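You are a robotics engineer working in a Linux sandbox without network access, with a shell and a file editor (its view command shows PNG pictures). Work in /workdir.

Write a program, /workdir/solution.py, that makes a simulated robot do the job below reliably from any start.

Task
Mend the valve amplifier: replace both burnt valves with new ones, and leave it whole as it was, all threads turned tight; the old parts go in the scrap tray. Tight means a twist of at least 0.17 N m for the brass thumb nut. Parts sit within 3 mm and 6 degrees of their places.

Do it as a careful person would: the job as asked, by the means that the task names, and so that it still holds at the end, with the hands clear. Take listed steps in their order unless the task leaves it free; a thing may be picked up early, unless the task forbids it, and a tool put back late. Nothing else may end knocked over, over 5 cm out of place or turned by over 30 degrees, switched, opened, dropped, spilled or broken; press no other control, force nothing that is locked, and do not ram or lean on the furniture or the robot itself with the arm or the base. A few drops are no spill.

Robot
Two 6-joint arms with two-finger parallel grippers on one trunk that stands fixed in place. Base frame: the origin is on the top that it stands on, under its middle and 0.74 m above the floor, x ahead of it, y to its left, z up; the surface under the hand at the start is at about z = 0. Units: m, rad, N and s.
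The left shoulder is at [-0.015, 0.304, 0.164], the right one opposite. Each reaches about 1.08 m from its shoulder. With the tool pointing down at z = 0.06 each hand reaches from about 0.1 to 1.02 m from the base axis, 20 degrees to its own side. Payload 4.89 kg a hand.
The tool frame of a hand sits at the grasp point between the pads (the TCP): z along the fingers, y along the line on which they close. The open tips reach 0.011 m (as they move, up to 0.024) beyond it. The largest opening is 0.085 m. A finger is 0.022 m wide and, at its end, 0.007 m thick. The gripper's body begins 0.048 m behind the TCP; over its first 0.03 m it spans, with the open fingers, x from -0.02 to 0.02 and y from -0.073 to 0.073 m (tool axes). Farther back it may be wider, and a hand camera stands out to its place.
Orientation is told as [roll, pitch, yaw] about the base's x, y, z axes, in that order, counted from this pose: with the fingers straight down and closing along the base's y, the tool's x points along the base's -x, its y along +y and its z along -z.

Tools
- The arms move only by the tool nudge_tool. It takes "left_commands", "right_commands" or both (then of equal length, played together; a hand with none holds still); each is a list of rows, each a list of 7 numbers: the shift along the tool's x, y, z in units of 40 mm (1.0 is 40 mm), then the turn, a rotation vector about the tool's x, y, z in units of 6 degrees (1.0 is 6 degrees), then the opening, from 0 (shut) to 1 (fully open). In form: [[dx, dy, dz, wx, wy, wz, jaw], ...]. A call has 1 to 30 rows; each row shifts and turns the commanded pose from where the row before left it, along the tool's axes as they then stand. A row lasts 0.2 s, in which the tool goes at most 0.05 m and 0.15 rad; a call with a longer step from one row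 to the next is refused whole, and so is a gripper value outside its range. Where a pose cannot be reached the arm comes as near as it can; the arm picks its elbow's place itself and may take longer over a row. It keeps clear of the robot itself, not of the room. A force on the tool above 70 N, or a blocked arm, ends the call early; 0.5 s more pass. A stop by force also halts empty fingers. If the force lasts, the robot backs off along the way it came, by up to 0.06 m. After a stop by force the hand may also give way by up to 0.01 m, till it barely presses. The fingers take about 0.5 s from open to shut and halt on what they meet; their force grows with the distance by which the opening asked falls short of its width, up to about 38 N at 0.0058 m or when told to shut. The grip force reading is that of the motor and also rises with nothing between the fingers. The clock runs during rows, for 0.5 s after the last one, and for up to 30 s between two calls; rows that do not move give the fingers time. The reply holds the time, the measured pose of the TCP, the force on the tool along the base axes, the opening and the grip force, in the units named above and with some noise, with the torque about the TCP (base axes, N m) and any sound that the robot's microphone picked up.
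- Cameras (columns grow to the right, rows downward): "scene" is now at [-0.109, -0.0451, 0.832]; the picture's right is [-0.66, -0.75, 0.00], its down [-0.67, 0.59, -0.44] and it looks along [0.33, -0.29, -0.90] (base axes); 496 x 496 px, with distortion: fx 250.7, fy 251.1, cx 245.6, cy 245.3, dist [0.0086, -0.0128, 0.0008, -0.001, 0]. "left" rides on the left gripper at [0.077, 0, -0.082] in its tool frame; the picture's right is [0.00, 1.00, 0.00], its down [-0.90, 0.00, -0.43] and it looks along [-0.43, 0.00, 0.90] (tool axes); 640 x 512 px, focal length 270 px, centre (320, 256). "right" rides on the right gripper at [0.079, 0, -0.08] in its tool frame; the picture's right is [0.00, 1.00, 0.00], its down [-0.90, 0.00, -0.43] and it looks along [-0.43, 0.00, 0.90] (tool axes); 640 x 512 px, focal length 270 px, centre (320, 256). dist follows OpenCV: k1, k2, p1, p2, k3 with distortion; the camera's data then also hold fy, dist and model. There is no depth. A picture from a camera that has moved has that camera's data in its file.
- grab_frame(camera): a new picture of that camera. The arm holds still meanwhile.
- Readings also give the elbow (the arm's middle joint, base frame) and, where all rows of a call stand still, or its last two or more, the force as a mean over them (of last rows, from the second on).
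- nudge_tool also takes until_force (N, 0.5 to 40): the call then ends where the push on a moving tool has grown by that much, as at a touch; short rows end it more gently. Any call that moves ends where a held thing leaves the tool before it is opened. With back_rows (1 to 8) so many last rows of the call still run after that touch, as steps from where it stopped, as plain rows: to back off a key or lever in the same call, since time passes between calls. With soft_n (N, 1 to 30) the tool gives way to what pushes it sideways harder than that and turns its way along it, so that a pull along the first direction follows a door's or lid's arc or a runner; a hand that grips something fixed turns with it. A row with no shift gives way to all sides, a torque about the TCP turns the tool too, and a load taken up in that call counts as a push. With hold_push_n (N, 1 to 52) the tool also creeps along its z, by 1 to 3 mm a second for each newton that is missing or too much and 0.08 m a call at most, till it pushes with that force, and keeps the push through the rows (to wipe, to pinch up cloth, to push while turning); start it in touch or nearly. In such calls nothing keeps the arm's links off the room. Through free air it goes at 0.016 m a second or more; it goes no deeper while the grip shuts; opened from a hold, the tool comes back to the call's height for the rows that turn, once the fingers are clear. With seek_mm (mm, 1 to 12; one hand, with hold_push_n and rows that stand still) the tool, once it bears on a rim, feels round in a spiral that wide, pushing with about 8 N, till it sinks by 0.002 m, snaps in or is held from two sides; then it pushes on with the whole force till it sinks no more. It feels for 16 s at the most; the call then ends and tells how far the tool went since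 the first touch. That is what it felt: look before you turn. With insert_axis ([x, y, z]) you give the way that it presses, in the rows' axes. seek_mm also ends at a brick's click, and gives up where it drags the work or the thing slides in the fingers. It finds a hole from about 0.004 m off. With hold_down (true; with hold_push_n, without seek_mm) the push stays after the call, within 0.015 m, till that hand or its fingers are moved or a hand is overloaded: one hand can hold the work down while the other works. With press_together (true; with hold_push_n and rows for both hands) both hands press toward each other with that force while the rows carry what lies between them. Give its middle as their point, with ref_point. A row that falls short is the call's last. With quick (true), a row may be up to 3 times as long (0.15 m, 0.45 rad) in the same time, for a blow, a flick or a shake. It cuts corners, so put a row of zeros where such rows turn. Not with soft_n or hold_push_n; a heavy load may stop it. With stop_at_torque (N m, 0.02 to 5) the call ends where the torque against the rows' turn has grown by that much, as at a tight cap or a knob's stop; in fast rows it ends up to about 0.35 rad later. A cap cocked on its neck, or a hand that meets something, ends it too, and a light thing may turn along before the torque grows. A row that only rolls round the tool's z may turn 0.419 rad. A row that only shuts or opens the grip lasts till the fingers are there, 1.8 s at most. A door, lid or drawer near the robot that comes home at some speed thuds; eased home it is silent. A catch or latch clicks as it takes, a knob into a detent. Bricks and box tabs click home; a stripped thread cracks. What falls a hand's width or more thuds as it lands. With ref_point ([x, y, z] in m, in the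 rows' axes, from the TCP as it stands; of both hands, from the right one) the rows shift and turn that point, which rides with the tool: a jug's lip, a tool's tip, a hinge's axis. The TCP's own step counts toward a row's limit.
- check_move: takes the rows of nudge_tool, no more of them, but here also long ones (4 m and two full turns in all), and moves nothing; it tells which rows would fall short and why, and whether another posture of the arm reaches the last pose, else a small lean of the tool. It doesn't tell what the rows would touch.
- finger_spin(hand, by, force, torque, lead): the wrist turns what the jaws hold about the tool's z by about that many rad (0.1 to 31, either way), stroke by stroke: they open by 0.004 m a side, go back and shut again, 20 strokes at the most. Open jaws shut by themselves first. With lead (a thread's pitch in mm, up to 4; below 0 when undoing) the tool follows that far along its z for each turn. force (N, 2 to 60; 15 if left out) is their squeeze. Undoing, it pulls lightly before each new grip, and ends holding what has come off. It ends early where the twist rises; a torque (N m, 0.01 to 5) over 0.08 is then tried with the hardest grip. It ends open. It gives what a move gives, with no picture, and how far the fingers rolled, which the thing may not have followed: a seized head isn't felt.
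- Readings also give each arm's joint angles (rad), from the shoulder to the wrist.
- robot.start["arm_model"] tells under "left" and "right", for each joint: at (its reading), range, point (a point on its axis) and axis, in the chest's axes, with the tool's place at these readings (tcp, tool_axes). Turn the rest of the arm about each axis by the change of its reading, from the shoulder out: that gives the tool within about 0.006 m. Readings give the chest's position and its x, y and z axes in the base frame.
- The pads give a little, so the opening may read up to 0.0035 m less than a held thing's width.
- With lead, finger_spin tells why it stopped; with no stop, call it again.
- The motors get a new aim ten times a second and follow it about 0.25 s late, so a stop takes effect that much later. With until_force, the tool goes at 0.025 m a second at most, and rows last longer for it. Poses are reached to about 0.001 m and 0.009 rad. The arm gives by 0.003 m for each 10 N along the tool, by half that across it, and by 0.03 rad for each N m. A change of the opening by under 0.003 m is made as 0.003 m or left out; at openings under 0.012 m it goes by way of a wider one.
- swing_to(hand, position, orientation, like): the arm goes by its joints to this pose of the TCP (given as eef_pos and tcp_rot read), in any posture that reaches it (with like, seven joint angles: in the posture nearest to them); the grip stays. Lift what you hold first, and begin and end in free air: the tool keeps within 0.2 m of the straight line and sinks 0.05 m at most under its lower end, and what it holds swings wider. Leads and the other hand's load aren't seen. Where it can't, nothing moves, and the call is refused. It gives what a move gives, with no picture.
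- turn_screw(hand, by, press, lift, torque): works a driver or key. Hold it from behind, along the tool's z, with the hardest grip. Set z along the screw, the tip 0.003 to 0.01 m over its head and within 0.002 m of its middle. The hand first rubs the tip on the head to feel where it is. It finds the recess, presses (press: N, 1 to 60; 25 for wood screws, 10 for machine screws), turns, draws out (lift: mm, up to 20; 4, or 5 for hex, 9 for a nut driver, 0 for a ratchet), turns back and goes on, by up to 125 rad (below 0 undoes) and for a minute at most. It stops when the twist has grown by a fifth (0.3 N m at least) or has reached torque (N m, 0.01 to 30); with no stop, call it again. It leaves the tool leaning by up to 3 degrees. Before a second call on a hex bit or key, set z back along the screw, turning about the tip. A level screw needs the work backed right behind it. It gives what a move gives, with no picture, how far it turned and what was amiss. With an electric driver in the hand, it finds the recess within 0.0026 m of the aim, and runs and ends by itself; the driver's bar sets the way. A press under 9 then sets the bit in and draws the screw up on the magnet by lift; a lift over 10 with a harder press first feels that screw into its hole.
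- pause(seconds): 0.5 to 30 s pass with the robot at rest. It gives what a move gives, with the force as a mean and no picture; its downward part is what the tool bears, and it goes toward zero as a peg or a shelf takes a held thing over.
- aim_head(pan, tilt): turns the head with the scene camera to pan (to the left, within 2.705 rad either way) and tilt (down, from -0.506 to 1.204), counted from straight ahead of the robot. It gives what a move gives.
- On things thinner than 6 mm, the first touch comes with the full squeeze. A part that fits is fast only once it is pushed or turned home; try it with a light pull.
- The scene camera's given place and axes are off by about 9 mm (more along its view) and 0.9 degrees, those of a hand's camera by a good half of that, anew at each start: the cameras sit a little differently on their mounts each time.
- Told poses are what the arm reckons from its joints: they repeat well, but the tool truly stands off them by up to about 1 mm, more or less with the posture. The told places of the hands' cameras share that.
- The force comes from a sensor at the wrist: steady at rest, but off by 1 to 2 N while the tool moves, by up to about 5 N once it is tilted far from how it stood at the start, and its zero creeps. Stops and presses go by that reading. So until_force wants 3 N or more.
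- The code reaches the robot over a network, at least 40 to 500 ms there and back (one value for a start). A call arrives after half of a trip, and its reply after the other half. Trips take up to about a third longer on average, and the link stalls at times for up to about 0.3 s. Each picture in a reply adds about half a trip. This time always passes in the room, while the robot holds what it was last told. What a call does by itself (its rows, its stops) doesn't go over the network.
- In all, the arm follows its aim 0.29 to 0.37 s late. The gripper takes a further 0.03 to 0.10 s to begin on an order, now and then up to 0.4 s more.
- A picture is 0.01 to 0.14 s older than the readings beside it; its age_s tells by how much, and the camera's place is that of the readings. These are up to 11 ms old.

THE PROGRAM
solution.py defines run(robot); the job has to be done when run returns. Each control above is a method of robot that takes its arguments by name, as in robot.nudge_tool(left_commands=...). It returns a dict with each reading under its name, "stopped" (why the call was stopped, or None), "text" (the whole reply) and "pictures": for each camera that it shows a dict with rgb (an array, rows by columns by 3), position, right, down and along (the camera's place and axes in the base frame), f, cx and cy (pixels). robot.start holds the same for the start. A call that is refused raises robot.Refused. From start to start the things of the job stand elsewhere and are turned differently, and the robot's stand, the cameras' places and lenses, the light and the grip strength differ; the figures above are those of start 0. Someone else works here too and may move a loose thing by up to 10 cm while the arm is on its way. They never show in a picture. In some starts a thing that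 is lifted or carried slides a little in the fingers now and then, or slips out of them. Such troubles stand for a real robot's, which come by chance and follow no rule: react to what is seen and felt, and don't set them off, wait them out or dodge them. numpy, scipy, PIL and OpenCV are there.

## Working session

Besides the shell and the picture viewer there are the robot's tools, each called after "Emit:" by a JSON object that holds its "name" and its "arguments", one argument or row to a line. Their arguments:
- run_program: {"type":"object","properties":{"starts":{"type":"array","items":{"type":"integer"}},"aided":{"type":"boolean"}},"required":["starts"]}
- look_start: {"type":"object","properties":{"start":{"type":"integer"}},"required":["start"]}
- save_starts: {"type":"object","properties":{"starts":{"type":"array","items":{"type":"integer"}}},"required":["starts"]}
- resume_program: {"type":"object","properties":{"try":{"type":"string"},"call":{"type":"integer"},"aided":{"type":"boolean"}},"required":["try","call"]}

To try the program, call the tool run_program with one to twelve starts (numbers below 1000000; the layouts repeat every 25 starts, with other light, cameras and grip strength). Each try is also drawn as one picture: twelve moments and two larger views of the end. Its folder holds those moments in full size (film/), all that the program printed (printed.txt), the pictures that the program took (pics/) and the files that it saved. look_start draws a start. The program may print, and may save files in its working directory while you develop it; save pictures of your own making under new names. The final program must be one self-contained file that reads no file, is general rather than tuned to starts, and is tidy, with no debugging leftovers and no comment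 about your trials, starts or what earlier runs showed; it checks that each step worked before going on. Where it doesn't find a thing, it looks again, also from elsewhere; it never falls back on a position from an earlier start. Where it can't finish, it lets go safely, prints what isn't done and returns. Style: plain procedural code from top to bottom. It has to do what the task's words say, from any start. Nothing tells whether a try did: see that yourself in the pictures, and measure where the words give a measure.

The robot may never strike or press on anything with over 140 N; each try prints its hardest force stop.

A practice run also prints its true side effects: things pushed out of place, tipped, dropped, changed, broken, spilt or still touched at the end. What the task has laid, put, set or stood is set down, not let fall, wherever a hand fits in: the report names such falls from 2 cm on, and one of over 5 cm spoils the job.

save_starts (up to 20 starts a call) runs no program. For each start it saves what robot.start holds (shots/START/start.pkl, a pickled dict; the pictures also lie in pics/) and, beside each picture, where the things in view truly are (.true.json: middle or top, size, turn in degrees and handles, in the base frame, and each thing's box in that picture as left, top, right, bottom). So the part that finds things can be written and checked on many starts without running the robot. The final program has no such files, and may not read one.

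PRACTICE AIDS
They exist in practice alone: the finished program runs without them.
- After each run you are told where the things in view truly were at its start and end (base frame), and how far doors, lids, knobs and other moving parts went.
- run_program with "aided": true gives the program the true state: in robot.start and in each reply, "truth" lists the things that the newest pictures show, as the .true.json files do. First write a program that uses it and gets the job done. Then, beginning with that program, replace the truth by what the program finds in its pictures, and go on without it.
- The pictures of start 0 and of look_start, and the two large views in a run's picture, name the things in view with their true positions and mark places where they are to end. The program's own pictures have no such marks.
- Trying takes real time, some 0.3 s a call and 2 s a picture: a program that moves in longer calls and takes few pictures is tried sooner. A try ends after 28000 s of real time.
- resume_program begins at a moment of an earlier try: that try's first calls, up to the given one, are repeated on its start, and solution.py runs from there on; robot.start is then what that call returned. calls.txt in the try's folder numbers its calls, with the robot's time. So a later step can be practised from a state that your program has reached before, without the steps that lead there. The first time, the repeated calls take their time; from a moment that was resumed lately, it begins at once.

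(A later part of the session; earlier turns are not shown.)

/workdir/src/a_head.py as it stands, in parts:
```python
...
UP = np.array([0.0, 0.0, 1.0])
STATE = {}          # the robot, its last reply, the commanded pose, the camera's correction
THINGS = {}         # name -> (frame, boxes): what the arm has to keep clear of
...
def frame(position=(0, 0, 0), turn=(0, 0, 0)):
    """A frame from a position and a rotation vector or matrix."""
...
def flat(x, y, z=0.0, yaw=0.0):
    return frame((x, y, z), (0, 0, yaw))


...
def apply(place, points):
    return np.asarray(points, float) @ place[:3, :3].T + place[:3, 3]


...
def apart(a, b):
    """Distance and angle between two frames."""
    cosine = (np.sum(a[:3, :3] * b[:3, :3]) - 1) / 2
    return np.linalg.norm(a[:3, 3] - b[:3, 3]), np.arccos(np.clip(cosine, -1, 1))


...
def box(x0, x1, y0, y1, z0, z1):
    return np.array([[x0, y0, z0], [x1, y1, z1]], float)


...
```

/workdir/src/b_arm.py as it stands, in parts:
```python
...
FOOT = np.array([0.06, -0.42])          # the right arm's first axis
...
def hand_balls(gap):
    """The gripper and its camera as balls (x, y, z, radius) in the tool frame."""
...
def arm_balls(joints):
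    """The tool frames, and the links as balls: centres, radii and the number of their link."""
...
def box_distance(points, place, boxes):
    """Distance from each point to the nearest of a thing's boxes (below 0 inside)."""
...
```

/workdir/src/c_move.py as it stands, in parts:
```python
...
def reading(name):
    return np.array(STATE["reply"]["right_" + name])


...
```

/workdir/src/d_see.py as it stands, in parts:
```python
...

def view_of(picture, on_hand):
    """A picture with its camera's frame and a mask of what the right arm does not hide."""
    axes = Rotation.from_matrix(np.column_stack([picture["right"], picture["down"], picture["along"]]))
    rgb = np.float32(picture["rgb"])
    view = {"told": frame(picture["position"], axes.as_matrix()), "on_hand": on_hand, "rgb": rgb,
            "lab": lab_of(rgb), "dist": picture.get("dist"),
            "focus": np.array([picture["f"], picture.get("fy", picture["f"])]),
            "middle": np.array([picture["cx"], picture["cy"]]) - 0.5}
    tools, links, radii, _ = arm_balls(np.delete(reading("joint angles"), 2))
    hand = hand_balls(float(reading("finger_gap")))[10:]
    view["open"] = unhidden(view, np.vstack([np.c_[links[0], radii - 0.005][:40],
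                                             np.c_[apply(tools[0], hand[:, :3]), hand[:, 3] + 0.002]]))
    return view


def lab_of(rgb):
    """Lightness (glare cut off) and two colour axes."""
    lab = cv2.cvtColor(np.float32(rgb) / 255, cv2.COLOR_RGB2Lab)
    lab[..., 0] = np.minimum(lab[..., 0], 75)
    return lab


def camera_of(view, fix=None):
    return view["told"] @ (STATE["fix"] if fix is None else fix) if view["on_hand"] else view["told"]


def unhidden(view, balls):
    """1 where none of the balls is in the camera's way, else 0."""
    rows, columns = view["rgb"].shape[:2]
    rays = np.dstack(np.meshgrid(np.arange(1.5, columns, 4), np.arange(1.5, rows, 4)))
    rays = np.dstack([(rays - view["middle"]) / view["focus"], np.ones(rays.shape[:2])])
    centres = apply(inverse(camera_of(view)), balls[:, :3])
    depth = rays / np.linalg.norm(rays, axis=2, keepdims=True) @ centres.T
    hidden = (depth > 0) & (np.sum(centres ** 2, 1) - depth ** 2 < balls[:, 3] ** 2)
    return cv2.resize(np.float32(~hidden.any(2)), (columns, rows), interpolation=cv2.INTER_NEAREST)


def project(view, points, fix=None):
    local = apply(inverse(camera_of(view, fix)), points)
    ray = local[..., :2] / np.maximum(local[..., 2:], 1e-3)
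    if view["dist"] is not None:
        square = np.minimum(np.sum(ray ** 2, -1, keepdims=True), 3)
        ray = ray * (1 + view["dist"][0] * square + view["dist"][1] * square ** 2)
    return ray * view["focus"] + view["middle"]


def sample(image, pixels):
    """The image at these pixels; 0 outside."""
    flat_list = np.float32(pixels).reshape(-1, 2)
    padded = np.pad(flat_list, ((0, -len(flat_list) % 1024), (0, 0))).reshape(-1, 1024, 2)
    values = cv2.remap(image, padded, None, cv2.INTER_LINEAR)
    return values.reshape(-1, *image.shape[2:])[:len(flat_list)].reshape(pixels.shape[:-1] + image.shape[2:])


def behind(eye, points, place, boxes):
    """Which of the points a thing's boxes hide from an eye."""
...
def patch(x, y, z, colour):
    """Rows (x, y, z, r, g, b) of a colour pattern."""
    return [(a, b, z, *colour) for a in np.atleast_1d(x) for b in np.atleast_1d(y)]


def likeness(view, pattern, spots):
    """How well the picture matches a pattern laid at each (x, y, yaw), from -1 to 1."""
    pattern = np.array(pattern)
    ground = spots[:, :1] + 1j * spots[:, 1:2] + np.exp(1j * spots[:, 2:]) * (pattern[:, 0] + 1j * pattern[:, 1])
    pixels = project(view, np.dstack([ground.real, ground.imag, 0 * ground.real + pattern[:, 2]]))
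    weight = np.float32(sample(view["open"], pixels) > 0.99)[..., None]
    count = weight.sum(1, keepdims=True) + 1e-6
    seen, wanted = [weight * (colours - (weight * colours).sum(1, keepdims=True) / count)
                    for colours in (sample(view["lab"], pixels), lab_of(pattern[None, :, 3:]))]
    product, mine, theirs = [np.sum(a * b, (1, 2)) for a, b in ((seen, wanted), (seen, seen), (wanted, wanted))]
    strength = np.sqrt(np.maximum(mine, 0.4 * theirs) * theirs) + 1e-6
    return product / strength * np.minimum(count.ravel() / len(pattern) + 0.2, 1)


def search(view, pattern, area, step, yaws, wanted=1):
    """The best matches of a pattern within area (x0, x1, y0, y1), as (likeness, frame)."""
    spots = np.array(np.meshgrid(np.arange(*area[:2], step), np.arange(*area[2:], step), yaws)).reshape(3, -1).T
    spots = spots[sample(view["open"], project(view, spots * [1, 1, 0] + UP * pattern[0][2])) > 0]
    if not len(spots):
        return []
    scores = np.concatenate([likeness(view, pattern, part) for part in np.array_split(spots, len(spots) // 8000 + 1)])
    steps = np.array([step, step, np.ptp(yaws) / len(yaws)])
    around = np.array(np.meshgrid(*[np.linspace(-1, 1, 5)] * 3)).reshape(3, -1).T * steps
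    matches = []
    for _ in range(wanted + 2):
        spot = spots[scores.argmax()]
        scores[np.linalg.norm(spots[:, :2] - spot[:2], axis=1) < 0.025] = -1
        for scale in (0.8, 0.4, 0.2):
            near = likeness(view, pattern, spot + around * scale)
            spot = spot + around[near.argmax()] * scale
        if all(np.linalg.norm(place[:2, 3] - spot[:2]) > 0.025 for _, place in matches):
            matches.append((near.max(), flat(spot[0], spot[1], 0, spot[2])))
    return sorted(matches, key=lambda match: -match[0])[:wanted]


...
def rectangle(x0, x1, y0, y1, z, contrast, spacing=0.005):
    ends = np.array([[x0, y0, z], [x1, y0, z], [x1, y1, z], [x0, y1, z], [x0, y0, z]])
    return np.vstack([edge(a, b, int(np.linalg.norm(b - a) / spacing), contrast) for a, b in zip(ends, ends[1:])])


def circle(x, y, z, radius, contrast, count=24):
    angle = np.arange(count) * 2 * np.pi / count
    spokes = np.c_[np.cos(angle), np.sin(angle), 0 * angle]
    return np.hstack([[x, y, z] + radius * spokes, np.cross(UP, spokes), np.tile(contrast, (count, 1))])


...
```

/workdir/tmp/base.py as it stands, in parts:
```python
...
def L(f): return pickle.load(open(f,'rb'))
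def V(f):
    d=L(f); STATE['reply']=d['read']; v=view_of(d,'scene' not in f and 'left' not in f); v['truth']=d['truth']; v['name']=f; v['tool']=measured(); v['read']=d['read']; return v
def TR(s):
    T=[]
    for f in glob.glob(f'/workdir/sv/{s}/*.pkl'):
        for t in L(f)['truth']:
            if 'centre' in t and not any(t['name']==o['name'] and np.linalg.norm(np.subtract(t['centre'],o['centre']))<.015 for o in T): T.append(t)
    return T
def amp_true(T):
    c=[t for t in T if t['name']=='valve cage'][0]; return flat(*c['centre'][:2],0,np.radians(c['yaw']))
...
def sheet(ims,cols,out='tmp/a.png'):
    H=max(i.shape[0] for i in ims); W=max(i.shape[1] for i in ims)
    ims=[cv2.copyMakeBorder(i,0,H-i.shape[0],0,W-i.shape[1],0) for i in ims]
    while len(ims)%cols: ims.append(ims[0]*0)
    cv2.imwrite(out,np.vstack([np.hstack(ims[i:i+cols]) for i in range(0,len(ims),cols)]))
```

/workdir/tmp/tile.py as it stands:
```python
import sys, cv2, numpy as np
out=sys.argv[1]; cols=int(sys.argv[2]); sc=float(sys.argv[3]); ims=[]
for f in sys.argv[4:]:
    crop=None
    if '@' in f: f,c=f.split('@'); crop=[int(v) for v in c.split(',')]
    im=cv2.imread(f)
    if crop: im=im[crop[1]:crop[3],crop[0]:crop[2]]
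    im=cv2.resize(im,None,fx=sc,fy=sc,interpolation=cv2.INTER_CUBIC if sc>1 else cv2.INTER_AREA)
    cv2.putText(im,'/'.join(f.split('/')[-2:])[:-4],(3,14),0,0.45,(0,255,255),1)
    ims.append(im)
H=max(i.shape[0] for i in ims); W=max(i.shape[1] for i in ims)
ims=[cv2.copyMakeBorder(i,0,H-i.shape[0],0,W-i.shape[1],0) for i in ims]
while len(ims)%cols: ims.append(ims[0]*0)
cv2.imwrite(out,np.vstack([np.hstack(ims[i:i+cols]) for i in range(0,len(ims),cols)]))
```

View /workdir/tmp/a.png

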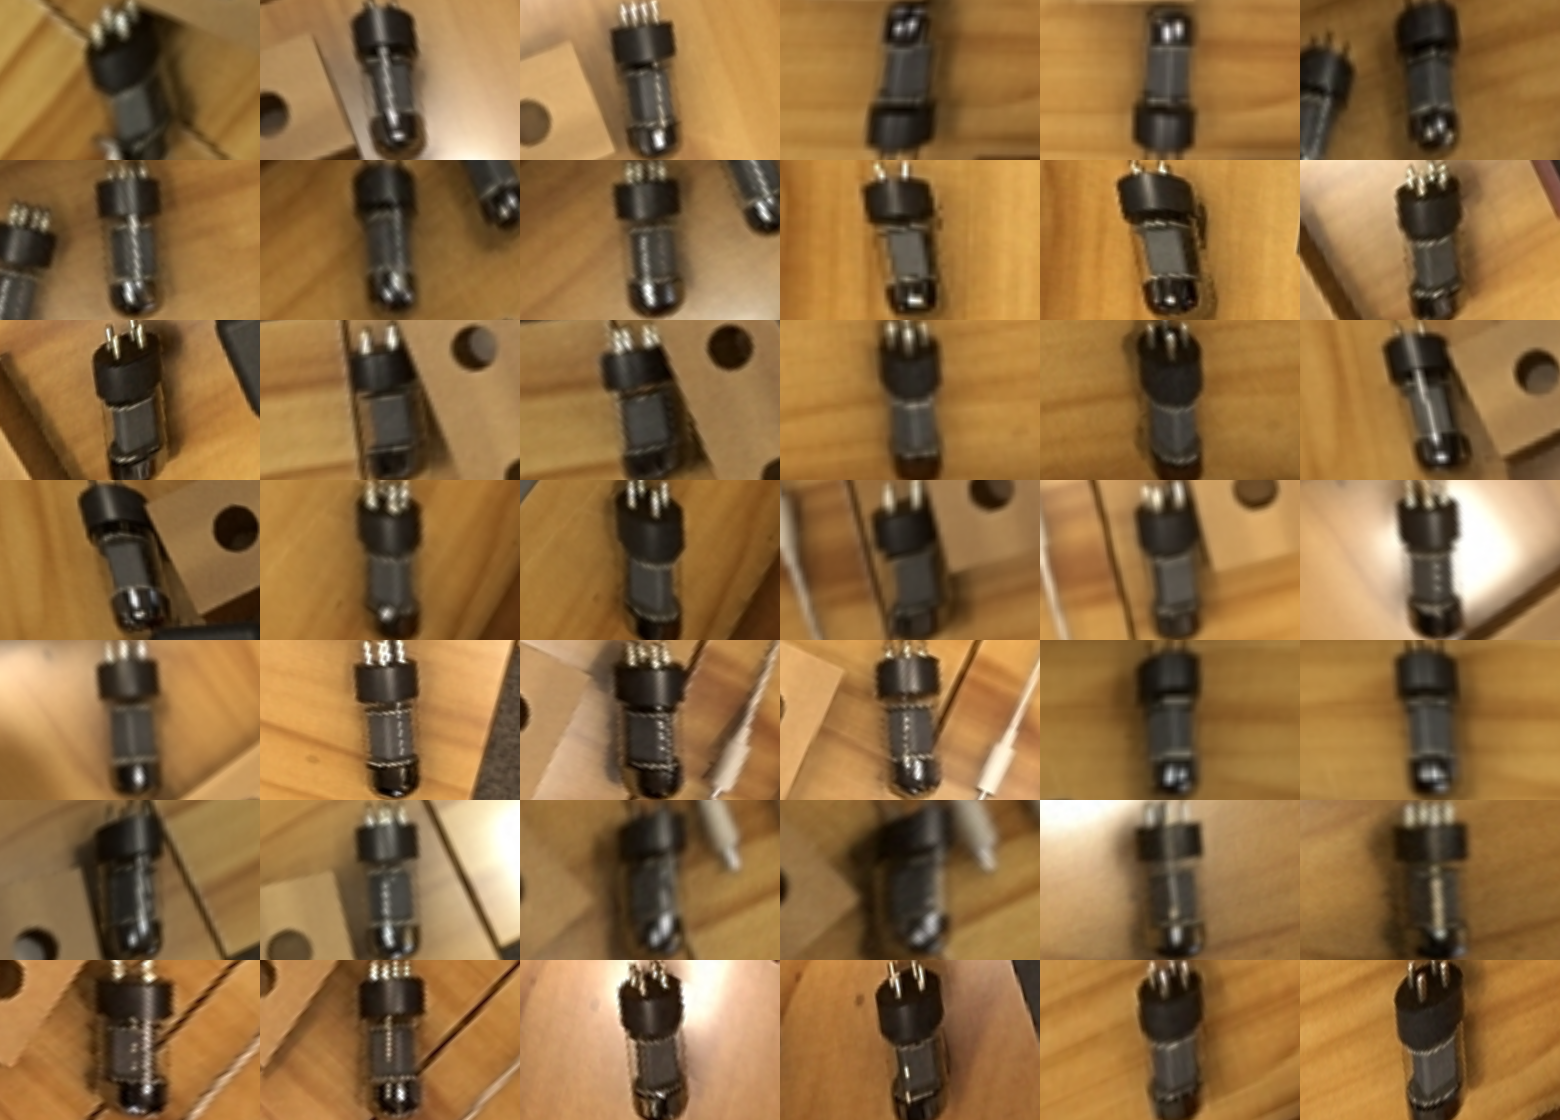

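```bash
cd /workdir && cat > src/e_things.py <<'E'
# ---------------------------------------------------------------- what things look like

WOOD, RED, BLACK, GREY = (182, 135, 70), (105, 65, 55), (62, 57, 50), (140, 130, 115)
BRASS, YELLOW, BLUE, GREEN = (225, 175, 65), (150, 120, 50), (85, 100, 135), (75, 125, 65)
BROWN, WHITE, SOOT = (85, 48, 20), (170, 155, 135), (42, 36, 32)
DARKER, LIGHTER, GOLDEN = (-0.8, -1, -0.4), (1, 1, 1), (1, 0.7, 0)

# The amplifier's frame lies under its middle socket, x along the valves, y toward the transformers.
STUDS, SOCKETS = (-0.078, 0.078), (-0.044, 0.0, 0.044)
CHASSIS = [box(-0.119, 0.119, -0.049, 0.119, 0, 0.053), box(0.07, 0.1, -0.065, -0.049, 0.01, 0.042),
           box(-0.1, -0.03, 0.066, 0.112, 0.05, 0.105), box(0.03, 0.1, 0.066, 0.112, 0.05, 0.105),
           box(-0.011, 0.011, 0.08, 0.102, 0.05, 0.094)]
POSTS = [box(x - 0.005, x + 0.005, -0.005, 0.005, 0.05, 0.171) for x in STUDS]
CHASSIS_PATTERN = (patch((-0.111, 0.111), (-0.035, 0.0, 0.04, 0.08, 0.11), 0.055, RED)
                   + patch((-0.08, -0.04, 0.0, 0.04, 0.08), 0.052, 0.055, RED)
                   + patch((-0.07, -0.035, 0.0, 0.035, 0.07), -0.038, 0.055, YELLOW)
                   + patch((-0.065, 0.065), (0.074, 0.089, 0.104), 0.106, GREY)
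                   + patch((-0.09, -0.04, 0.04, 0.09), (0.078, 0.1), 0.104, BLACK)
                   + patch((-0.004, 0.004), (0.087, 0.095), 0.095, BLUE)
                   + patch((-0.132, 0.132), (-0.03, 0.03, 0.09), 0.054, WOOD)
                   + patch((-0.09, -0.02, 0.05), (-0.062, 0.14), 0.054, WOOD))
CHASSIS_EDGES = np.vstack([rectangle(x - 0.0145, x + 0.0145, 0.065, 0.1124, 0.1065, LIGHTER, 0.004) for x in (-0.065, 0.065)]
                          + [rectangle(-0.0855, 0.0855, -0.046, -0.0302, 0.055, (0.5, 1, -0.2), 0.007),
                             rectangle(-0.1196, 0.1196, -0.0496, 0.1196, 0.054, DARKER, 0.012),
                             circle(0, 0.091, 0.0945, 0.0117, (-0.6, 0.2, 1), 12)])
CLOSED_PATTERN = (CHASSIS_PATTERN + patch((-0.055, -0.02, 0.02, 0.055), (-0.016, 0.016), 0.159, BLACK)
                  + patch((-0.084, -0.072, 0.072, 0.084), (-0.005, 0.005), 0.172, BRASS))

TRAY = [box(-0.055, 0.055, -0.075, 0.075, 0, 0.004)]
TRAY += [box(x - 0.002, x + 0.002, -0.075, 0.075, 0, 0.032) for x in (-0.053, 0.053)]
TRAY += [box(-0.055, 0.055, y - 0.002, y + 0.002, 0, 0.032) for y in (-0.073, 0.073)]
TRAY_PATTERN = (patch((-0.048, 0.048), np.linspace(-0.068, 0.068, 5), 0.03, GREEN)
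                + patch((-0.025, 0.025), (-0.068, -0.03, 0.03, 0.068), 0.03, GREEN)
                + patch((-0.066, 0.066), (-0.06, -0.02, 0.02, 0.06), 0.026, WOOD)
                + patch((-0.035, 0.0, 0.035), (-0.086, 0.086), 0.026, WOOD))

# A lying valve's frame has x from its pins to its top.
LYING_PATTERN = (patch((-0.024, -0.019, -0.014), (-0.012, -0.004, 0.004, 0.012), 0.017, SOOT)
                 + patch((-0.002, 0.006, 0.014), (-0.005, 0.005), 0.016, BLACK)
                 + patch((0.026, 0.032), (-0.007, 0.007), 0.016, SOOT)
                 + patch((-0.024, -0.015), (-0.021, 0.021), 0.016, WOOD)
                 + patch((-0.004, 0.005, 0.014, 0.032), (-0.016, 0.016), 0.016, WOOD)
                 + patch((-0.038, 0.046), (-0.01, 0.01), 0.016, WOOD))

HOLDER = [box(-0.03, 0.03, -0.07, 0.07, 0, 0.022)]
HOLDER_PATTERN = [row for y in (-0.035, 0.035) for row in
                  patch((-0.005, 0.005), (y - 0.005, y + 0.005), 0.022, (75, 48, 22))
                  + patch((-0.017, 0.017), (y - 0.012, y, y + 0.012), 0.022, (170, 128, 75))
                  + patch(0, (y - 0.017, y + 0.017), 0.022, (170, 128, 75))]

# The leaflet's frame lies under the middle of its stand's front.
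LEAFLET_PATTERN = (patch(0, np.linspace(-0.195, 0.195, 9), 0.008, BROWN) + patch(0, np.linspace(-0.195, 0.195, 5), 0.085, BROWN)
                   + patch(-0.008, np.linspace(-0.195, 0.195, 9), 0, WOOD)
                   + patch(0.012, np.linspace(-0.195, 0.195, 5), 0.115, WHITE))


E
cat > tmp/t4.py <<'E'
exec(open('tmp/base.py').read())
yaws=np.radians(np.arange(-180,180,10))
for s in range(25):
    T=TR(s); a=amp_true(T); out=[]
    st=L(f'shots/{s}/start.pkl'); STATE['reply']=st; STATE['fix']=np.eye(4)
    vs=[('R',view_of(st['pictures']['right'],True)),('S',view_of(st['pictures']['scene'],False)),('L',view_of(st['pictures']['left'],False))]+[(n,V(f'sv/{s}/{n}.pkl')) for n in('first0','first1') if os.path.exists(f'sv/{s}/{n}.pkl')]
    t0=time.time()
    for n,v in vs:
        m=search(v,CLOSED_PATTERN,(.1,.44,-.85,.05),.012,yaws)
        if m: out.append(f"{n} {m[0][0]:.2f} {apart(m[0][1],a)[0]*1e3:3.0f}mm {np.degrees(apart(m[0][1],a)[1]):3.0f}")
    print(s,' | '.join(out),round(time.time()-t0,1))
E
python3 tmp/t4.py
```

```text
0 R 0.80  10mm   1 | S 0.79   4mm   1 | L 0.42 200mm  25 | first0 0.80  14mm   0 | first1 0.83  14mm   0 2.2
1 R 0.76   0mm   3 | S 0.58  55mm  33 | L 0.46 636mm  85 | first0 0.84   6mm   1 | first1 0.76   3mm   2 1.6
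2 R 0.82   8mm   0 | S 0.49 695mm  11 | L 0.50 400mm 149 | first0 0.76   8mm   3 | first1 0.91   3mm   0 1.6
3 R 0.77  13mm   2 | S 0.83  17mm   0 | L 0.49 178mm 178 | first0 0.69   7mm   2 | first1 0.58 463mm 177 2.3
4 R 0.80  10mm   1 | S 0.78  13mm   1 | L 0.57 176mm 175 | first0 0.77  11mm   2 | first1 0.60 451mm 147 2.3
5 R 0.77  10mm   4 | S 0.53 129mm   0 | L 0.49 573mm  42 | first0 0.80   9mm   0 | first1 0.79  11mm   0 1.7
6 R 0.47 343mm  49 | S 0.87   7mm   0 | L 0.52 179mm 177 | first0 0.83   3mm   1 | first1 0.57 291mm 120 1.8
7 R 0.89   5mm   2 | S 0.87   6mm   1 | L 0.79   6mm   1 | first0 0.75  12mm   2 | first1 0.59 304mm 179 2.5
8 R 0.47 447mm 155 | S 0.86  11mm   0 | L 0.56 191mm 166 | first0 0.79   6mm   3 | first1 0.69   6mm   0 1.9
9 R 0.63  34mm  18 | S 0.86  11mm   1 | L 0.82   8mm   1 | first0 0.73   6mm   0 | first1 0.83   9mm   1 2.6
10 R 0.43 482mm 169 | S 0.85  12mm   1 | L 0.57 186mm 173 | first0 0.81  15mm   1 | first1 0.56 267mm 107 1.8
11 R 0.80   4mm   0 | S 0.75   2mm   2 | L 0.59  67mm 179 | first0 0.80   6mm   1 | first1 0.68   6mm   3 2.3
12 R 0.63   5mm   3 | S 0.72  14mm   0 | L 0.86   6mm   2 | first0 0.74   3mm   2 | first1 0.55 609mm 169 1.7
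13 R 0.92   9mm   2 | S 0.78  11mm   1 | L 0.48 173mm 171 | first0 0.78  15mm   1 | first1 0.70  10mm   3 2.2
14 R 0.66  17mm   2 | S 0.58 272mm  67 | L 0.49 451mm  54 | first0 0.78   9mm   1 | first1 0.84   8mm   1 1.6
15 R 0.74   4mm   0 | S 0.76   2mm   1 | L 0.53 124mm 165 1.1
16 R 0.76   5mm   2 | S 0.79  20mm   1 | L 0.44 484mm 103 | first0 0.76   3mm   2 | first1 0.64   2mm   0 2.2
17 R 0.54 600mm  75 | S 0.78  15mm   1 | L 0.86  10mm   2 | first0 0.67   5mm   1 | first1 0.53 150mm  95 1.7
18 R 0.72   9mm   1 | S 0.74  12mm   1 | L 0.46 311mm   1 1.1
19 R 0.72   6mm   0 | S 0.70  24mm   0 | L 0.51 166mm 159 | first0 0.74   3mm   1 | first1 0.72   2mm   0 2.1
20 R 0.88   8mm   1 | S 0.74   5mm   1 | L 0.77   4mm   1 1.4
21 R 0.86   3mm   1 | S 0.83  10mm   1 | L 0.61 181mm 178 | first0 0.81   4mm   0 | first1 0.54 305mm 178 2.3
22 R 0.61 139mm  81 | S 0.78   9mm   0 | L 0.50 180mm 119 | first0 0.56 153mm  83 | first1 0.56 624mm 141 1.7
23 R 0.54 125mm  91 | S 0.48 181mm  98 | L 0.42 399mm 123 | first0 0.78   3mm   3 | first1 0.90   7mm   1 1.6
24 R 0.52 183mm 171 | S 0.80  12mm   1 | L 0.56 184mm 175 | first0 0.71   4mm   3 | first1 0.72   6mm   2 1.7
```

```bash
cd /workdir && cat > tmp/t5.py <<'E'
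exec(open('tmp/base.py').read())
yaws=np.radians(np.arange(-180,180,15))
for s in range(25):
    T=TR(s); a,STATE['fix']=L(f'tmp/cal_{s}.pkl'); y=a[1,3]; out=[]
    g=lambda n:[np.array(t['centre'][:2]) for t in T if t['name']==n and (n!='valve' or t['centre'][2]<.03)]
    lf=g('amplifier leaflet'); lf=[lf[0]-[.0965,0]] if lf else [np.array([9,9])]
    for key,pat,area,step,ys,n,tru in (('T',TRAY_PATTERN,(.05,.5,y+.1,y+.45),.01,yaws[:12],1,g('scrap tray')),('V',LYING_PATTERN,(.05,.5,y-.42,y+.2),.007,yaws,3,g('valve')),('H',HOLDER_PATTERN,(.05,.5,y-.42,y),.006,yaws[:12],1,g('valve holder')),('L',LEAFLET_PATTERN,(.36,.6,y-.2,y+.2),.006,np.array([0.]),1,lf)):
        o=key
        for nm in ('high0','high1' if key=='T' else 'high2'):
            if not os.path.exists(f'sv/{s}/{nm}.pkl'): continue
            v=V(f'sv/{s}/{nm}.pkl')
            o+=' ['+' '.join(f"{sc:.2f}/{min(min(np.linalg.norm(p[:2,3]-t) for t in tru)*1e3,99):.0f}" for sc,p in search(v,pat,area,step,ys,n))+']'
        out.append(o)
    print(s,' '.join(out))
E
python3 tmp/t5.py
```

```text
0 T V H L
1 T [0.26/99] [0.43/27] V [0.79/5 0.76/9 0.64/99] [0.78/3 0.76/10 0.70/99] H [0.95/3] [0.96/3] L [0.88/6] [0.89/76]
2 T [0.68/7] [0.70/8] V [0.90/3 0.88/4 0.70/99] [0.92/2 0.84/5 0.68/99] H [0.98/4] [0.98/3] L [0.87/24] [0.85/24]
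3 T [0.81/6] [0.78/6] V [0.94/4 0.74/1 0.69/99] [0.92/4 0.72/99 0.72/9] H [0.98/3] [0.99/3] L [0.90/7] [0.89/4]
4 T [0.77/3] [0.76/5] V [0.91/7 0.89/2 0.67/99] [0.90/4 0.87/2 0.74/99] H [0.98/2] [0.99/2] L [0.88/25] [0.87/6]
5 T [0.65/5] [0.70/5] V [0.84/1 0.75/4 0.69/99] [0.89/1 0.74/10 0.70/99] H [0.96/2] [0.97/1] L [0.89/15] [0.90/71]
6 T [0.84/3] [0.83/4] V [0.92/2 0.87/3 0.74/99] [0.94/3 0.88/3 0.75/99] H [0.98/3] [0.99/1] L [0.91/16] [0.91/19]
7 T [0.84/7] [0.78/5] V [0.94/1 0.88/5 0.69/86] [0.92/2 0.91/5 0.75/68] H [0.97/3] [0.98/1] L [0.90/24] [0.89/9]
8 T [0.85/5] [0.81/2] V [0.95/2 0.84/3 0.72/99] [0.96/3 0.83/4 0.71/99] H [0.96/4] [0.98/2] L [0.89/10] [0.89/69]
9 T [0.86/6] [0.83/5] V [0.96/3 0.92/2 0.74/99] [0.96/1 0.89/3 0.73/99] H [0.96/3] [0.98/3] L [0.88/24] [0.88/25]
10 T [0.87/6] [0.84/5] V [0.94/1 0.87/2 0.69/99] [0.94/2 0.87/1 0.73/99] H [0.88/3] [0.97/3] L [0.90/18] [0.90/71]
11 T [0.80/4] [0.80/5] V [0.75/99 0.74/11 0.70/5] [0.77/99 0.77/3 0.66/99] H [0.98/3] [0.98/2] L [0.87/18] [0.82/3]
12 T [0.83/7] [0.83/4] V [0.88/2 0.81/99 0.76/1] [0.87/3 0.86/2 0.76/99] H [0.95/2] [0.98/1] L [0.89/12] [0.85/14]
13 T [0.80/3] [0.76/8] V [0.85/8 0.82/3 0.64/99] [0.83/8 0.80/3 0.76/99] H [0.95/3] [0.98/3] L [0.82/23] [0.79/27]
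14 T [0.82/3] [0.80/5] V [0.91/2 0.75/5 0.64/99] [0.91/1 0.83/2 0.80/99] H [0.78/4] [0.98/2] L [0.88/13] [0.84/59]
15 T [0.83/7] [0.78/7] V [0.85/1 0.71/99 0.65/99] [0.83/4 0.70/99 0.68/99] H [0.94/4] [0.98/2] L [0.89/14] [0.86/66]
16 T [0.73/4] [0.70/5] V [0.93/2 0.81/14 0.66/92] [0.87/3 0.83/10 0.68/89] H [0.86/3] [0.98/2] L [0.87/13] [0.90/69]
17 T [0.80/4] [0.78/5] V [0.89/1 0.86/3 0.70/85] [0.92/1 0.83/99 0.83/5] H [0.97/1] [0.98/3] L [0.88/15] [0.85/21]
18 T [0.84/2] [0.81/6] V [0.82/2 0.72/99 0.69/99] [0.82/3 0.77/99 0.69/99] H [0.98/3] [0.99/2] L [0.91/14] [0.87/15]
19 T [0.80/6] [0.74/6] V [0.80/2 0.77/99 0.70/2] [0.76/99 0.75/99 0.74/2] H [0.86/4] [0.98/3] L [0.90/12] [0.87/39]
20 T [0.85/5] [0.80/6] V [0.82/0 0.69/99 0.66/99] [0.75/99 0.74/2 0.68/99] H [0.98/3] [0.98/2] L [0.89/22] [0.83/20]
21 T [0.84/7] [0.82/4] V [0.88/1 0.76/0 0.69/99] [0.92/3 0.72/99 0.70/3] H [0.97/3] [0.97/0] L [0.89/6] [0.86/18]
22 T [0.83/1] [0.81/5] V [0.83/2 0.76/7 0.70/99] [0.91/3 0.83/1 0.77/99] H [0.97/2] [0.90/22] L [0.89/24] [0.89/15]
23 T [0.83/7] [0.76/5] V [0.90/4 0.84/3 0.68/99] [0.90/3 0.82/4 0.65/33] H [0.98/1] [0.98/1] L [0.88/13] [0.89/46]
24 T [0.80/4] [0.80/4] V [0.92/2 0.90/0 0.74/99] [0.91/1 0.90/1 0.79/99] H [0.87/3] [0.98/2] L [0.87/17] [0.89/18]
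```

```bash
cd /workdir && python3 - <<'E'
s=open('src/d_see.py').read()
a=s.index('def view_of'); b=s.index('def project')
s=s[:a]+'''def view_of(picture, on_hand):
    """A picture with its camera's frame and a mask of what the right arm does not hide."""
    axes = Rotation.from_matrix(np.column_stack([picture["right"], picture["down"], picture["along"]]))
    rgb = np.float32(picture["rgb"])
    view = {"told": frame(picture["position"], axes.as_matrix()), "on_hand": on_hand, "rgb": rgb,
            "open": np.ones(rgb.shape[:2], np.float32), "dist": picture.get("dist"),
            "focus": np.array([picture["f"], picture.get("fy", picture["f"])]),
            "middle": np.array([picture["cx"], picture["cy"]]) - 0.5}
    tools, links, radii, _ = arm_balls(np.delete(reading("joint angles"), 2))
    hand = hand_balls(float(reading("finger_gap")))[10:]
    centres = np.vstack([links[0, :40], apply(tools[0], hand[:, :3])]) - camera_of(view)[:3, 3]
    radii = np.r_[radii[:40] - 0.005, hand[:, 3] + 0.002]
    depth = rays_of(view) @ centres.T
    return masked(view, np.any((depth > 0) & (np.sum(centres ** 2, 1) - depth ** 2 < radii ** 2), 2))


def camera_of(view, fix=None):
    return view["told"] @ (STATE["fix"] if fix is None else fix) if view["on_hand"] else view["told"]


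def rays_of(view):
    """Directions of sight on a coarse grid over the picture."""
    rows, columns = view["open"].shape
    rays = np.dstack(np.meshgrid(np.arange(1.5, columns, 4), np.arange(1.5, rows, 4)))
    rays = np.dstack([(rays - view["middle"]) / view["focus"], np.ones(rays.shape[:2])])
    return rays / np.linalg.norm(rays, axis=2, keepdims=True) @ camera_of(view)[:3, :3].T


def masked(view, hidden):
    shown = cv2.resize(np.float32(~hidden), view["open"].shape[::-1], interpolation=cv2.INTER_NEAREST)
    return {**view, "open": view["open"] * shown}


def without(view, things):
    """The view with these things masked out."""
    eye = camera_of(view)[:3, 3]
    far = eye + 2 * rays_of(view)
    for place, boxes in things:
        view = masked(view, behind(eye, far, place, [bounds + [[-0.003], [0.003]] for bounds in boxes]))
    return view


'''+s[b:]
a=s.index('def likeness'); b=s.index('def search')
s=s[:a]+'''def likeness(view, pattern, spots):
    """How well the picture matches a pattern laid at each (x, y, yaw), from -1 to 1.

    What is brighter than the pattern's colours is cut down to them, which takes out glare.
    """
    pattern = np.array(pattern)
    ground = spots[:, :1] + 1j * spots[:, 1:2] + np.exp(1j * spots[:, 2:]) * (pattern[:, 0] + 1j * pattern[:, 1])
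    pixels = project(view, np.dstack([ground.real, ground.imag, 0 * ground.real + pattern[:, 2]]))
    weight = np.float32(sample(view["open"], pixels) > 0.99)[..., None]
    count = weight.sum(1, keepdims=True) + 1e-6
    labs = [cv2.cvtColor(np.float32(rgb / 255), cv2.COLOR_RGB2Lab) for rgb in
            (np.minimum(sample(view["rgb"], pixels), pattern[:, 3:].max(0)), pattern[None, :, 3:])]
    seen, wanted = [weight * (lab - (weight * lab).sum(1, keepdims=True) / count) for lab in labs]
    product, mine, theirs = [np.sum(a * b, (1, 2)) for a, b in ((seen, wanted), (seen, seen), (wanted, wanted))]
    strength = np.sqrt(np.maximum(mine, 0.5 * theirs) * theirs) + 1e-6
    return product / strength * np.minimum(count.ravel() / len(pattern) + 0.2, 1)


'''+s[b:]
s+='''GRID = np.dstack(np.meshgrid(np.arange(-0.1, 0.6, 0.004), np.arange(-1.2, 0.5, 0.004), 0.0))


def bare_wood(view):
    """Which cells of the bench a view shows, and which of those show plain wood."""
    rgb = cv2.GaussianBlur(view["rgb"], (0, 0), 1.0) + 1
    red, green, blue = rgb.transpose(2, 0, 1)
    warm = (red > 1.15 * green) & (green > 1.4 * blue) & (red > 110)
    usual = np.median(rgb[warm], axis=0) if warm.any() else np.array(WOOD)
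    tint = green / red - usual[1] / usual[0]
    glare = (red > 0.95 * usual[0]) & (tint > 0)
    wood = glare | (red > 0.42 * usual[0]) & (np.abs(tint) < 0.1) & (blue < 0.85 * green)
    steep = cv2.morphologyEx(np.log(green), cv2.MORPH_GRADIENT, np.ones((3, 3))) > 0.22
    pixels = project(view, GRID)
    shown = sample(view["open"], pixels) > 0.99
    return shown, shown & (sample(np.float32(wood & ~steep), pixels) > 0.5)


def map_bench(views):
    """Note how far each cell of the bench is from odds and ends, and from anything not seen to be free."""
    shown, wood = np.any([bare_wood(without(view, THINGS.values())) for view in views], axis=0)
    wood = cv2.medianBlur(np.uint8(wood), 3) > 0
    known = np.zeros_like(shown)
    for place, boxes in THINGS.values():
        known |= box_distance(GRID + 0.003 * UP, place, boxes) < 0.03
    for name, free in (("clutter", wood | known), ("unsure", wood)):
        STATE[name] = cv2.distanceTransform(np.uint8(free), cv2.DIST_L2, 5) * 0.004


def bench_distance(name, points):
    return sample(STATE[name], (points[..., :2] - GRID[0, 0, :2]) / 0.004)


'''
open('src/d_see.py','w').write(s)
E
cat > tmp/t6.py <<'E'
exec(open('tmp/base.py').read())
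yaws=np.radians(np.arange(-180,180,15)); ims=[]
CAGE=[box(-.095,.095,-.027,.027,.055,.159),box(-.091,.091,-.013,.013,.159,.179)]
for s in range(1,25):
    T=TR(s); a,STATE['fix']=L(f'tmp/cal_{s}.pkl'); y=a[1,3]
    THINGS.clear(); THINGS['amp']=(a,CHASSIS+CAGE); THINGS['foot']=(flat(*FOOT),[box(-.075,.075,-.075,.075,0,.03)])
    tru=[np.array(t['centre'][:2]) for t in T if t['name']=='valve' and t['centre'][2]<.03]
    vs=[V(f'sv/{s}/{n}.pkl') for n in('high0','high1','high2','sur1','sur0') if os.path.exists(f'sv/{s}/{n}.pkl')]; o=''
    for v in (vs[0],vs[2],vs[3]):
        o+=' ['+' '.join(f"{sc:.2f}/{min(min(np.linalg.norm(p[:2,3]-t) for t in tru)*1e3,99):.0f}" for sc,p in search(without(v,THINGS.values()),LYING_PATTERN,(.05,.5,y-.42,y+.2),.007,yaws,3))+']'
    print(s,o)
    map_bench(vs[:3])
    v=vs[0]; im=np.uint8(sample(v['rgb'],project(v,GRID))[:,:,::-1]); im[STATE['unsure']==0]//=2; im[STATE['clutter']==0,0]=200
    j=int((y+1.2)/.004); ims.append(cv2.resize(im[max(j-110,0):j+110].transpose(1,0,2)[::-1,::-1],None,fx=1.2,fy=1.2))
sheet(ims,6)
E
python3 tmp/t6.py
```

```text
1  [0.79/11 0.71/5 0.63/99] [0.75/10 0.72/12 0.58/40] [0.87/4 0.65/99 0.63/13]
2  [0.95/1 0.90/3 0.73/40] [0.93/2 0.83/4 0.62/99] [0.95/5 0.90/2 0.64/99]
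3  [0.95/0 0.94/4 0.69/99] [0.92/4 0.67/25 0.62/99] [0.91/4 0.80/2 0.71/99]
4  [0.81/7 0.79/2 0.60/99] [0.86/3 0.83/2 0.59/99] [0.85/2 0.81/2 0.63/99]
5  [0.84/1 0.76/4 0.62/89] [0.88/1 0.74/13 0.62/88] [0.91/1 0.82/10 0.66/38]
6  [0.91/2 0.90/3 0.69/99] [0.94/3 0.93/3 0.68/28] [0.91/8 0.67/31 0.64/99]
7  [0.95/1 0.90/5 0.62/32] [0.92/1 0.87/4 0.77/34] [0.67/8 0.52/68 0.49/34]
8  [0.96/2 0.84/5 0.63/99] [0.96/3 0.82/8 0.63/69] [0.89/3 0.59/26 0.58/60]
9  [0.96/3 0.92/2 0.66/99] [0.96/1 0.84/5 0.59/32] [0.72/6 0.72/3 0.58/99]
10  [0.95/2 0.87/2 0.68/39] [0.94/2 0.87/2 0.64/35] [0.86/2 0.75/3 0.73/36]
11  [0.90/11 0.71/37 0.63/5] [0.79/17 0.56/4 0.54/99] [0.73/3 0.56/99 0.52/84]
12  [0.97/1 0.85/3 0.74/37] [0.93/3 0.87/3 0.68/99] [0.94/2 0.92/3 0.76/32]
13  [0.84/7 0.74/5 0.62/99] [0.84/8 0.72/3 0.59/99] [0.84/10 0.61/33 0.57/99]
14  [0.91/1 0.77/5 0.65/28] [0.93/1 0.85/2 0.78/99] [0.96/1 0.88/3 0.66/26]
15  [0.82/2 0.72/11 0.61/99] [0.75/4 0.66/99 0.62/6] [0.62/90 0.57/99 0.56/65]
16  [0.85/1 0.81/16 0.58/99] [0.84/13 0.78/3 0.60/74] [0.93/3 0.80/4 0.65/96]
17  [0.91/1 0.77/3 0.66/41] [0.93/4 0.79/99 0.74/5] [0.73/4 0.66/99 0.62/32]
18  [0.84/2 0.83/5 0.77/26] [0.81/2 0.60/29 0.56/99] [0.78/4 0.66/29 0.57/99]
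19  [0.80/2 0.71/4 0.61/47] [0.72/99 0.66/99 0.65/8] [0.70/14 0.69/1 0.68/25]
20  [0.86/2 0.62/98 0.60/12] [0.72/3 0.67/99 0.62/11] [0.64/16 0.62/27 0.57/7]
21  [0.87/1 0.76/16 0.57/99] [0.92/3 0.62/5 0.56/39] [0.82/6 0.62/28 0.59/34]
22  [0.97/4 0.83/11 0.66/99] [0.92/3 0.79/5 0.64/32] [0.93/2 0.88/2 0.76/31]
23  [0.92/2 0.87/5 0.64/31] [0.89/3 0.78/5 0.66/33] [0.97/2 0.97/1 0.62/34]
24  [0.93/2 0.91/2 0.68/52] [0.92/1 0.90/1 0.73/99] [0.81/4 0.64/99 0.63/25]
```

View /workdir/tmp/a.png

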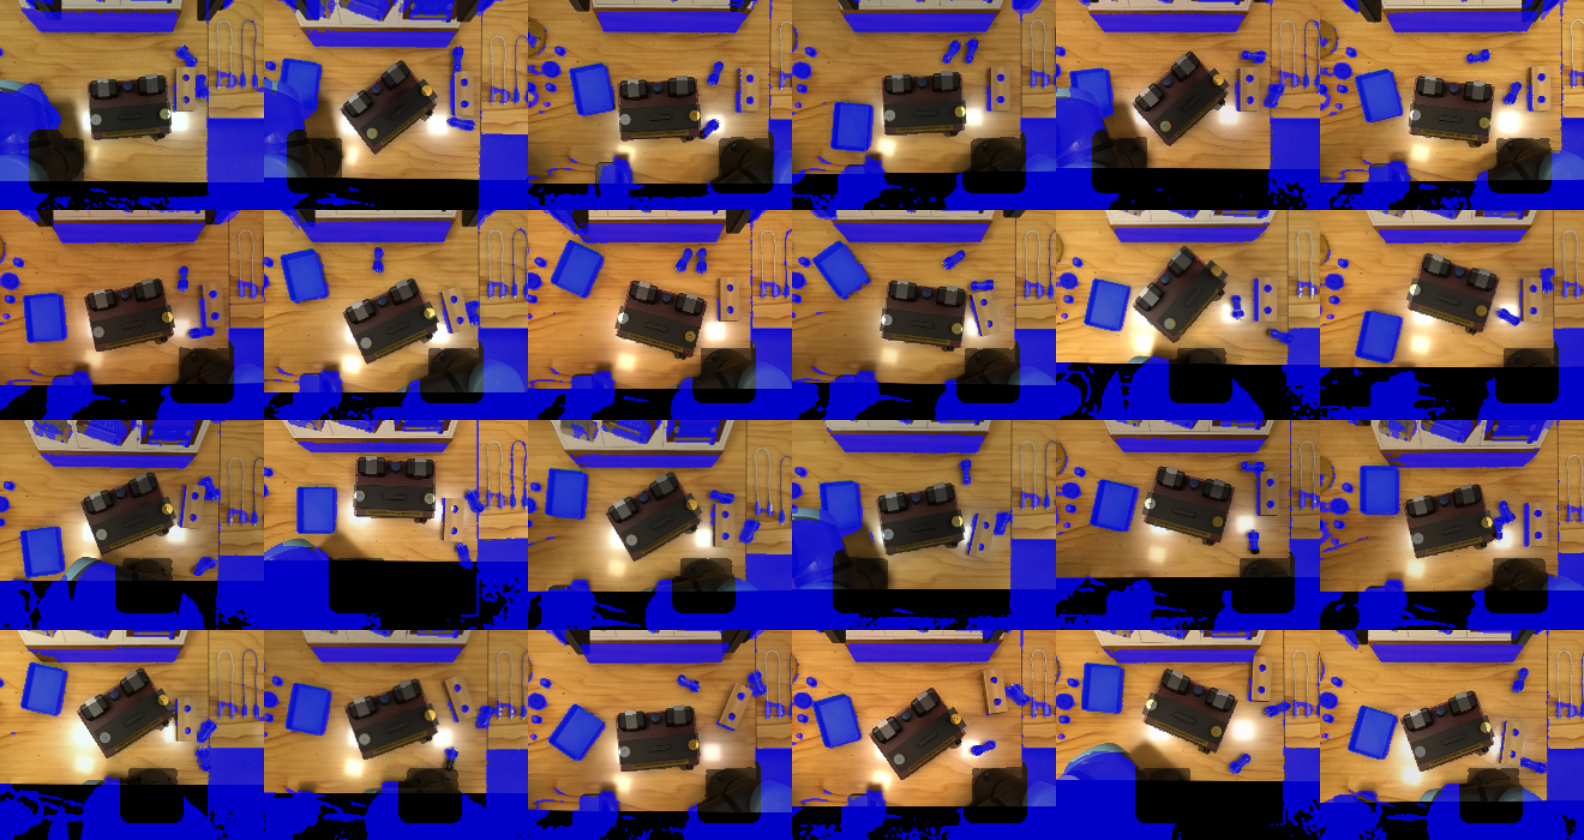

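```bash
cd /workdir && ls runs/00[5-9]_start17/*.png | sed 's/runs.//' | tr '\n' ' '; python3 - <<'E'
exec(open('tmp/base.py').read())
for f in sorted(glob.glob('runs/00[6-9]_start17/*.pkl')):
    d=L(f); r=d['read']; print(f[5:8],f[17:-4],r['right_eef_pos'],r['right_tcp_rot'],r['right_finger_gap'],end=' ; ')
E
```

```text
005_start17/film.png 005_start17/nut0.png 005_start17/nut1.png 005_start17/nut2.png 005_start17/nut3.png 005_start17/nut4.png 005_start17/top0.png 005_start17/top1.png 005_start17/top2.png 005_start17/top3.png 005_start17/top4.png 005_start17/top5.png 005_start17/top6.png 006_start17/film.png 006_start17/nut0.png 007_start17/bar0.png 007_start17/bar1.png 007_start17/bar2.png 007_start17/bar3.png 007_start17/cage0.png 007_start17/cage1.png 007_start17/cage2.png 007_start17/cage3.png 007_start17/cage4.png 007_start17/cagedown.png 007_start17/film.png 007_start17/held0.png 007_start17/held1.png 007_start17/nonuts.png 007_start17/nutdown.png 007_start17/nutdown2.png 008_start17/bar_a.png 008_start17/bar_b.png 008_start17/bar_c.png 008_start17/bardown.png 008_start17/film.png 008_start17/sock0.png 008_start17/sock1.png 008_start17/sock2.png 008_start17/t_a.png 008_start17/t_b.png 008_start17/v_a.png 008_start17/v_b.png 008_start17/v_c.png 008_start17/v_d.png 008_start17/valves0.png 008_start17/valves1.png 008_start17/valves2.png 009_start17/bar_c.png 009_start17/film.png 009_start17/v_a.png 009_start17/v_b.png 009_start17/v_c.png 009_start17/v_d.png 006 nut0 [0.2538, -0.2408, 0.1985] [-0.002, -0.003, 2.293] 0.0248 ; 007 bar0 [0.3135, -0.176, 0.249] [0.004, 0.002, -0.262] 0.0851 ; 007 bar1 [0.3044, -0.1387, 0.2496] [-0.002, 0.001, 0.74] 0.0851 ; 007 bar2 [0.2869, -0.2031, 0.2494] [-0.002, 0.005, -1.26] 0.0851 ; 007 bar3 [0.2471, -0.1364, 0.2496] [0.002, 0.0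, 2.335] 0.0851 ; 007 cage0 [0.2737, -0.1655, 0.2301] [-0.003, 0.002, 1.302] 0.0352 ; 007 cage1 [0.2738, -0.1652, 0.1861] [-0.002, 0.003, 1.3] 0.0352 ; 007 cage2 [0.2738, -0.1652, 0.1862] [-0.002, 0.002, 1.309] 0.0118 ; 007 cage3 [0.2738, -0.166, 0.206] [-0.002, 0.002, 1.309] 0.0118 ; 007 cage4 [0.2737, -0.1658, 0.3162] [-0.002, 0.002, 1.309] 0.0118 ; 007 cagedown [0.1701, 0.0299, 0.261] [-0.004, 0.0, 1.566] 0.0355 ; 007 held0 [0.2538, -0.2406, 0.1982] [-0.002, -0.004, 2.293] 0.0248 ; 007 held1 [0.2537, -0.2408, 0.2188] [-0.002, -0.004, 2.293] 0.0248 ; 007 nonuts [0.3223, -0.1793, 0.26] [0.002, 0.002, -0.266] 0.0451 ; 007 nutdown [0.1502, -0.1701, 0.0787] [0.0, -0.002, -0.001] 0.0448 ; 007 nutdown2 [0.1506, -0.1199, 0.0772] [0.0, 0.0, 0.002] 0.0451 ; 008 bar_a [0.2737, -0.1651, 0.2102] [0.002, -0.002, 1.311] 0.0403 ; 008 bar_b [0.2733, -0.1652, 0.1685] [0.002, -0.002, 1.313] 0.02 ; 008 bar_c [0.2737, -0.1653, 0.2086] [0.002, -0.002, 1.313] 0.02 ; 008 bardown [0.4493, -0.0589, 0.276] [-0.004, -0.004, 1.571] 0.04 ; 008 sock0 [0.321, -0.2232, 0.2022] [-0.005, -0.003, -0.26] 0.0847 ; 008 sock1 [0.2791, -0.1495, 0.2016] [0.0, 0.009, 1.307] 0.0847 ; 008 sock2 [0.21, -0.1784, 0.2021] [0.005, 0.0, 2.642] 0.0847 ; 008 t_a [0.3084, 0.0409, 0.134] [0.014, 0.952, -1.787] 0.0285 ; 008 t_b [0.2974, -0.0059, 0.1687] [0.012, 0.951, -1.792] 0.05 ; 008 v_a [0.2623, -0.208, 0.2009] [0.0, -0.002, 1.313] 0.0451 ; 008 v_b [0.2626, -0.2081, 0.1281] [0.0, 0.0, 1.314] 0.0451 ; 008 v_c [0.2627, -0.2082, 0.1284] [0.0, 0.0, 1.314] 0.0285 ; 008 v_d [0.2626, -0.2085, 0.2576] [0.0, 0.0, 1.314] 0.0285 ; 008 valves0 [0.3028, -0.1731, 0.2098] [0.0, 0.0, -0.262] 0.0851 ; 008 valves1 [0.2819, -0.1361, 0.2104] [-0.004, 0.0, 1.311] 0.0851 ; 008 valves2 [0.248, -0.1509, 0.2105] [-0.002, 0.003, 2.639] 0.0851 ;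 009 bar_c [0.2744, -0.1657, 0.2022] [-0.002, 0.01, 1.307] 0.02 ; 009 v_a [0.2627, -0.2078, 0.1485] [-0.002, 0.003, 1.653] 0.0285 ; 009 v_b [0.2653, -0.2102, 0.1431] [-0.002, -0.007, -0.441] 0.0285 ; 009 v_c [0.2591, -0.2074, 0.1431] [-0.012, 0.005, 1.299] 0.0285 ; 009 v_d [0.2593, -0.2068, 0.1966] [-0.003, 0.005, 1.29] 0.04 ; 
```

```bash
cd /workdir/runs && python3 ../tmp/tile.py ../tmp/a.png 3 0.85 007_start17/held1.png 007_start17/nonuts.png 007_start17/cage4.png 007_start17/cagedown.png 007_start17/bar0.png 008_start17/bar_c.png 008_start17/valves0.png 008_start17/sock1.png 008_start17/v_d.png
```

```text
(no output)
```

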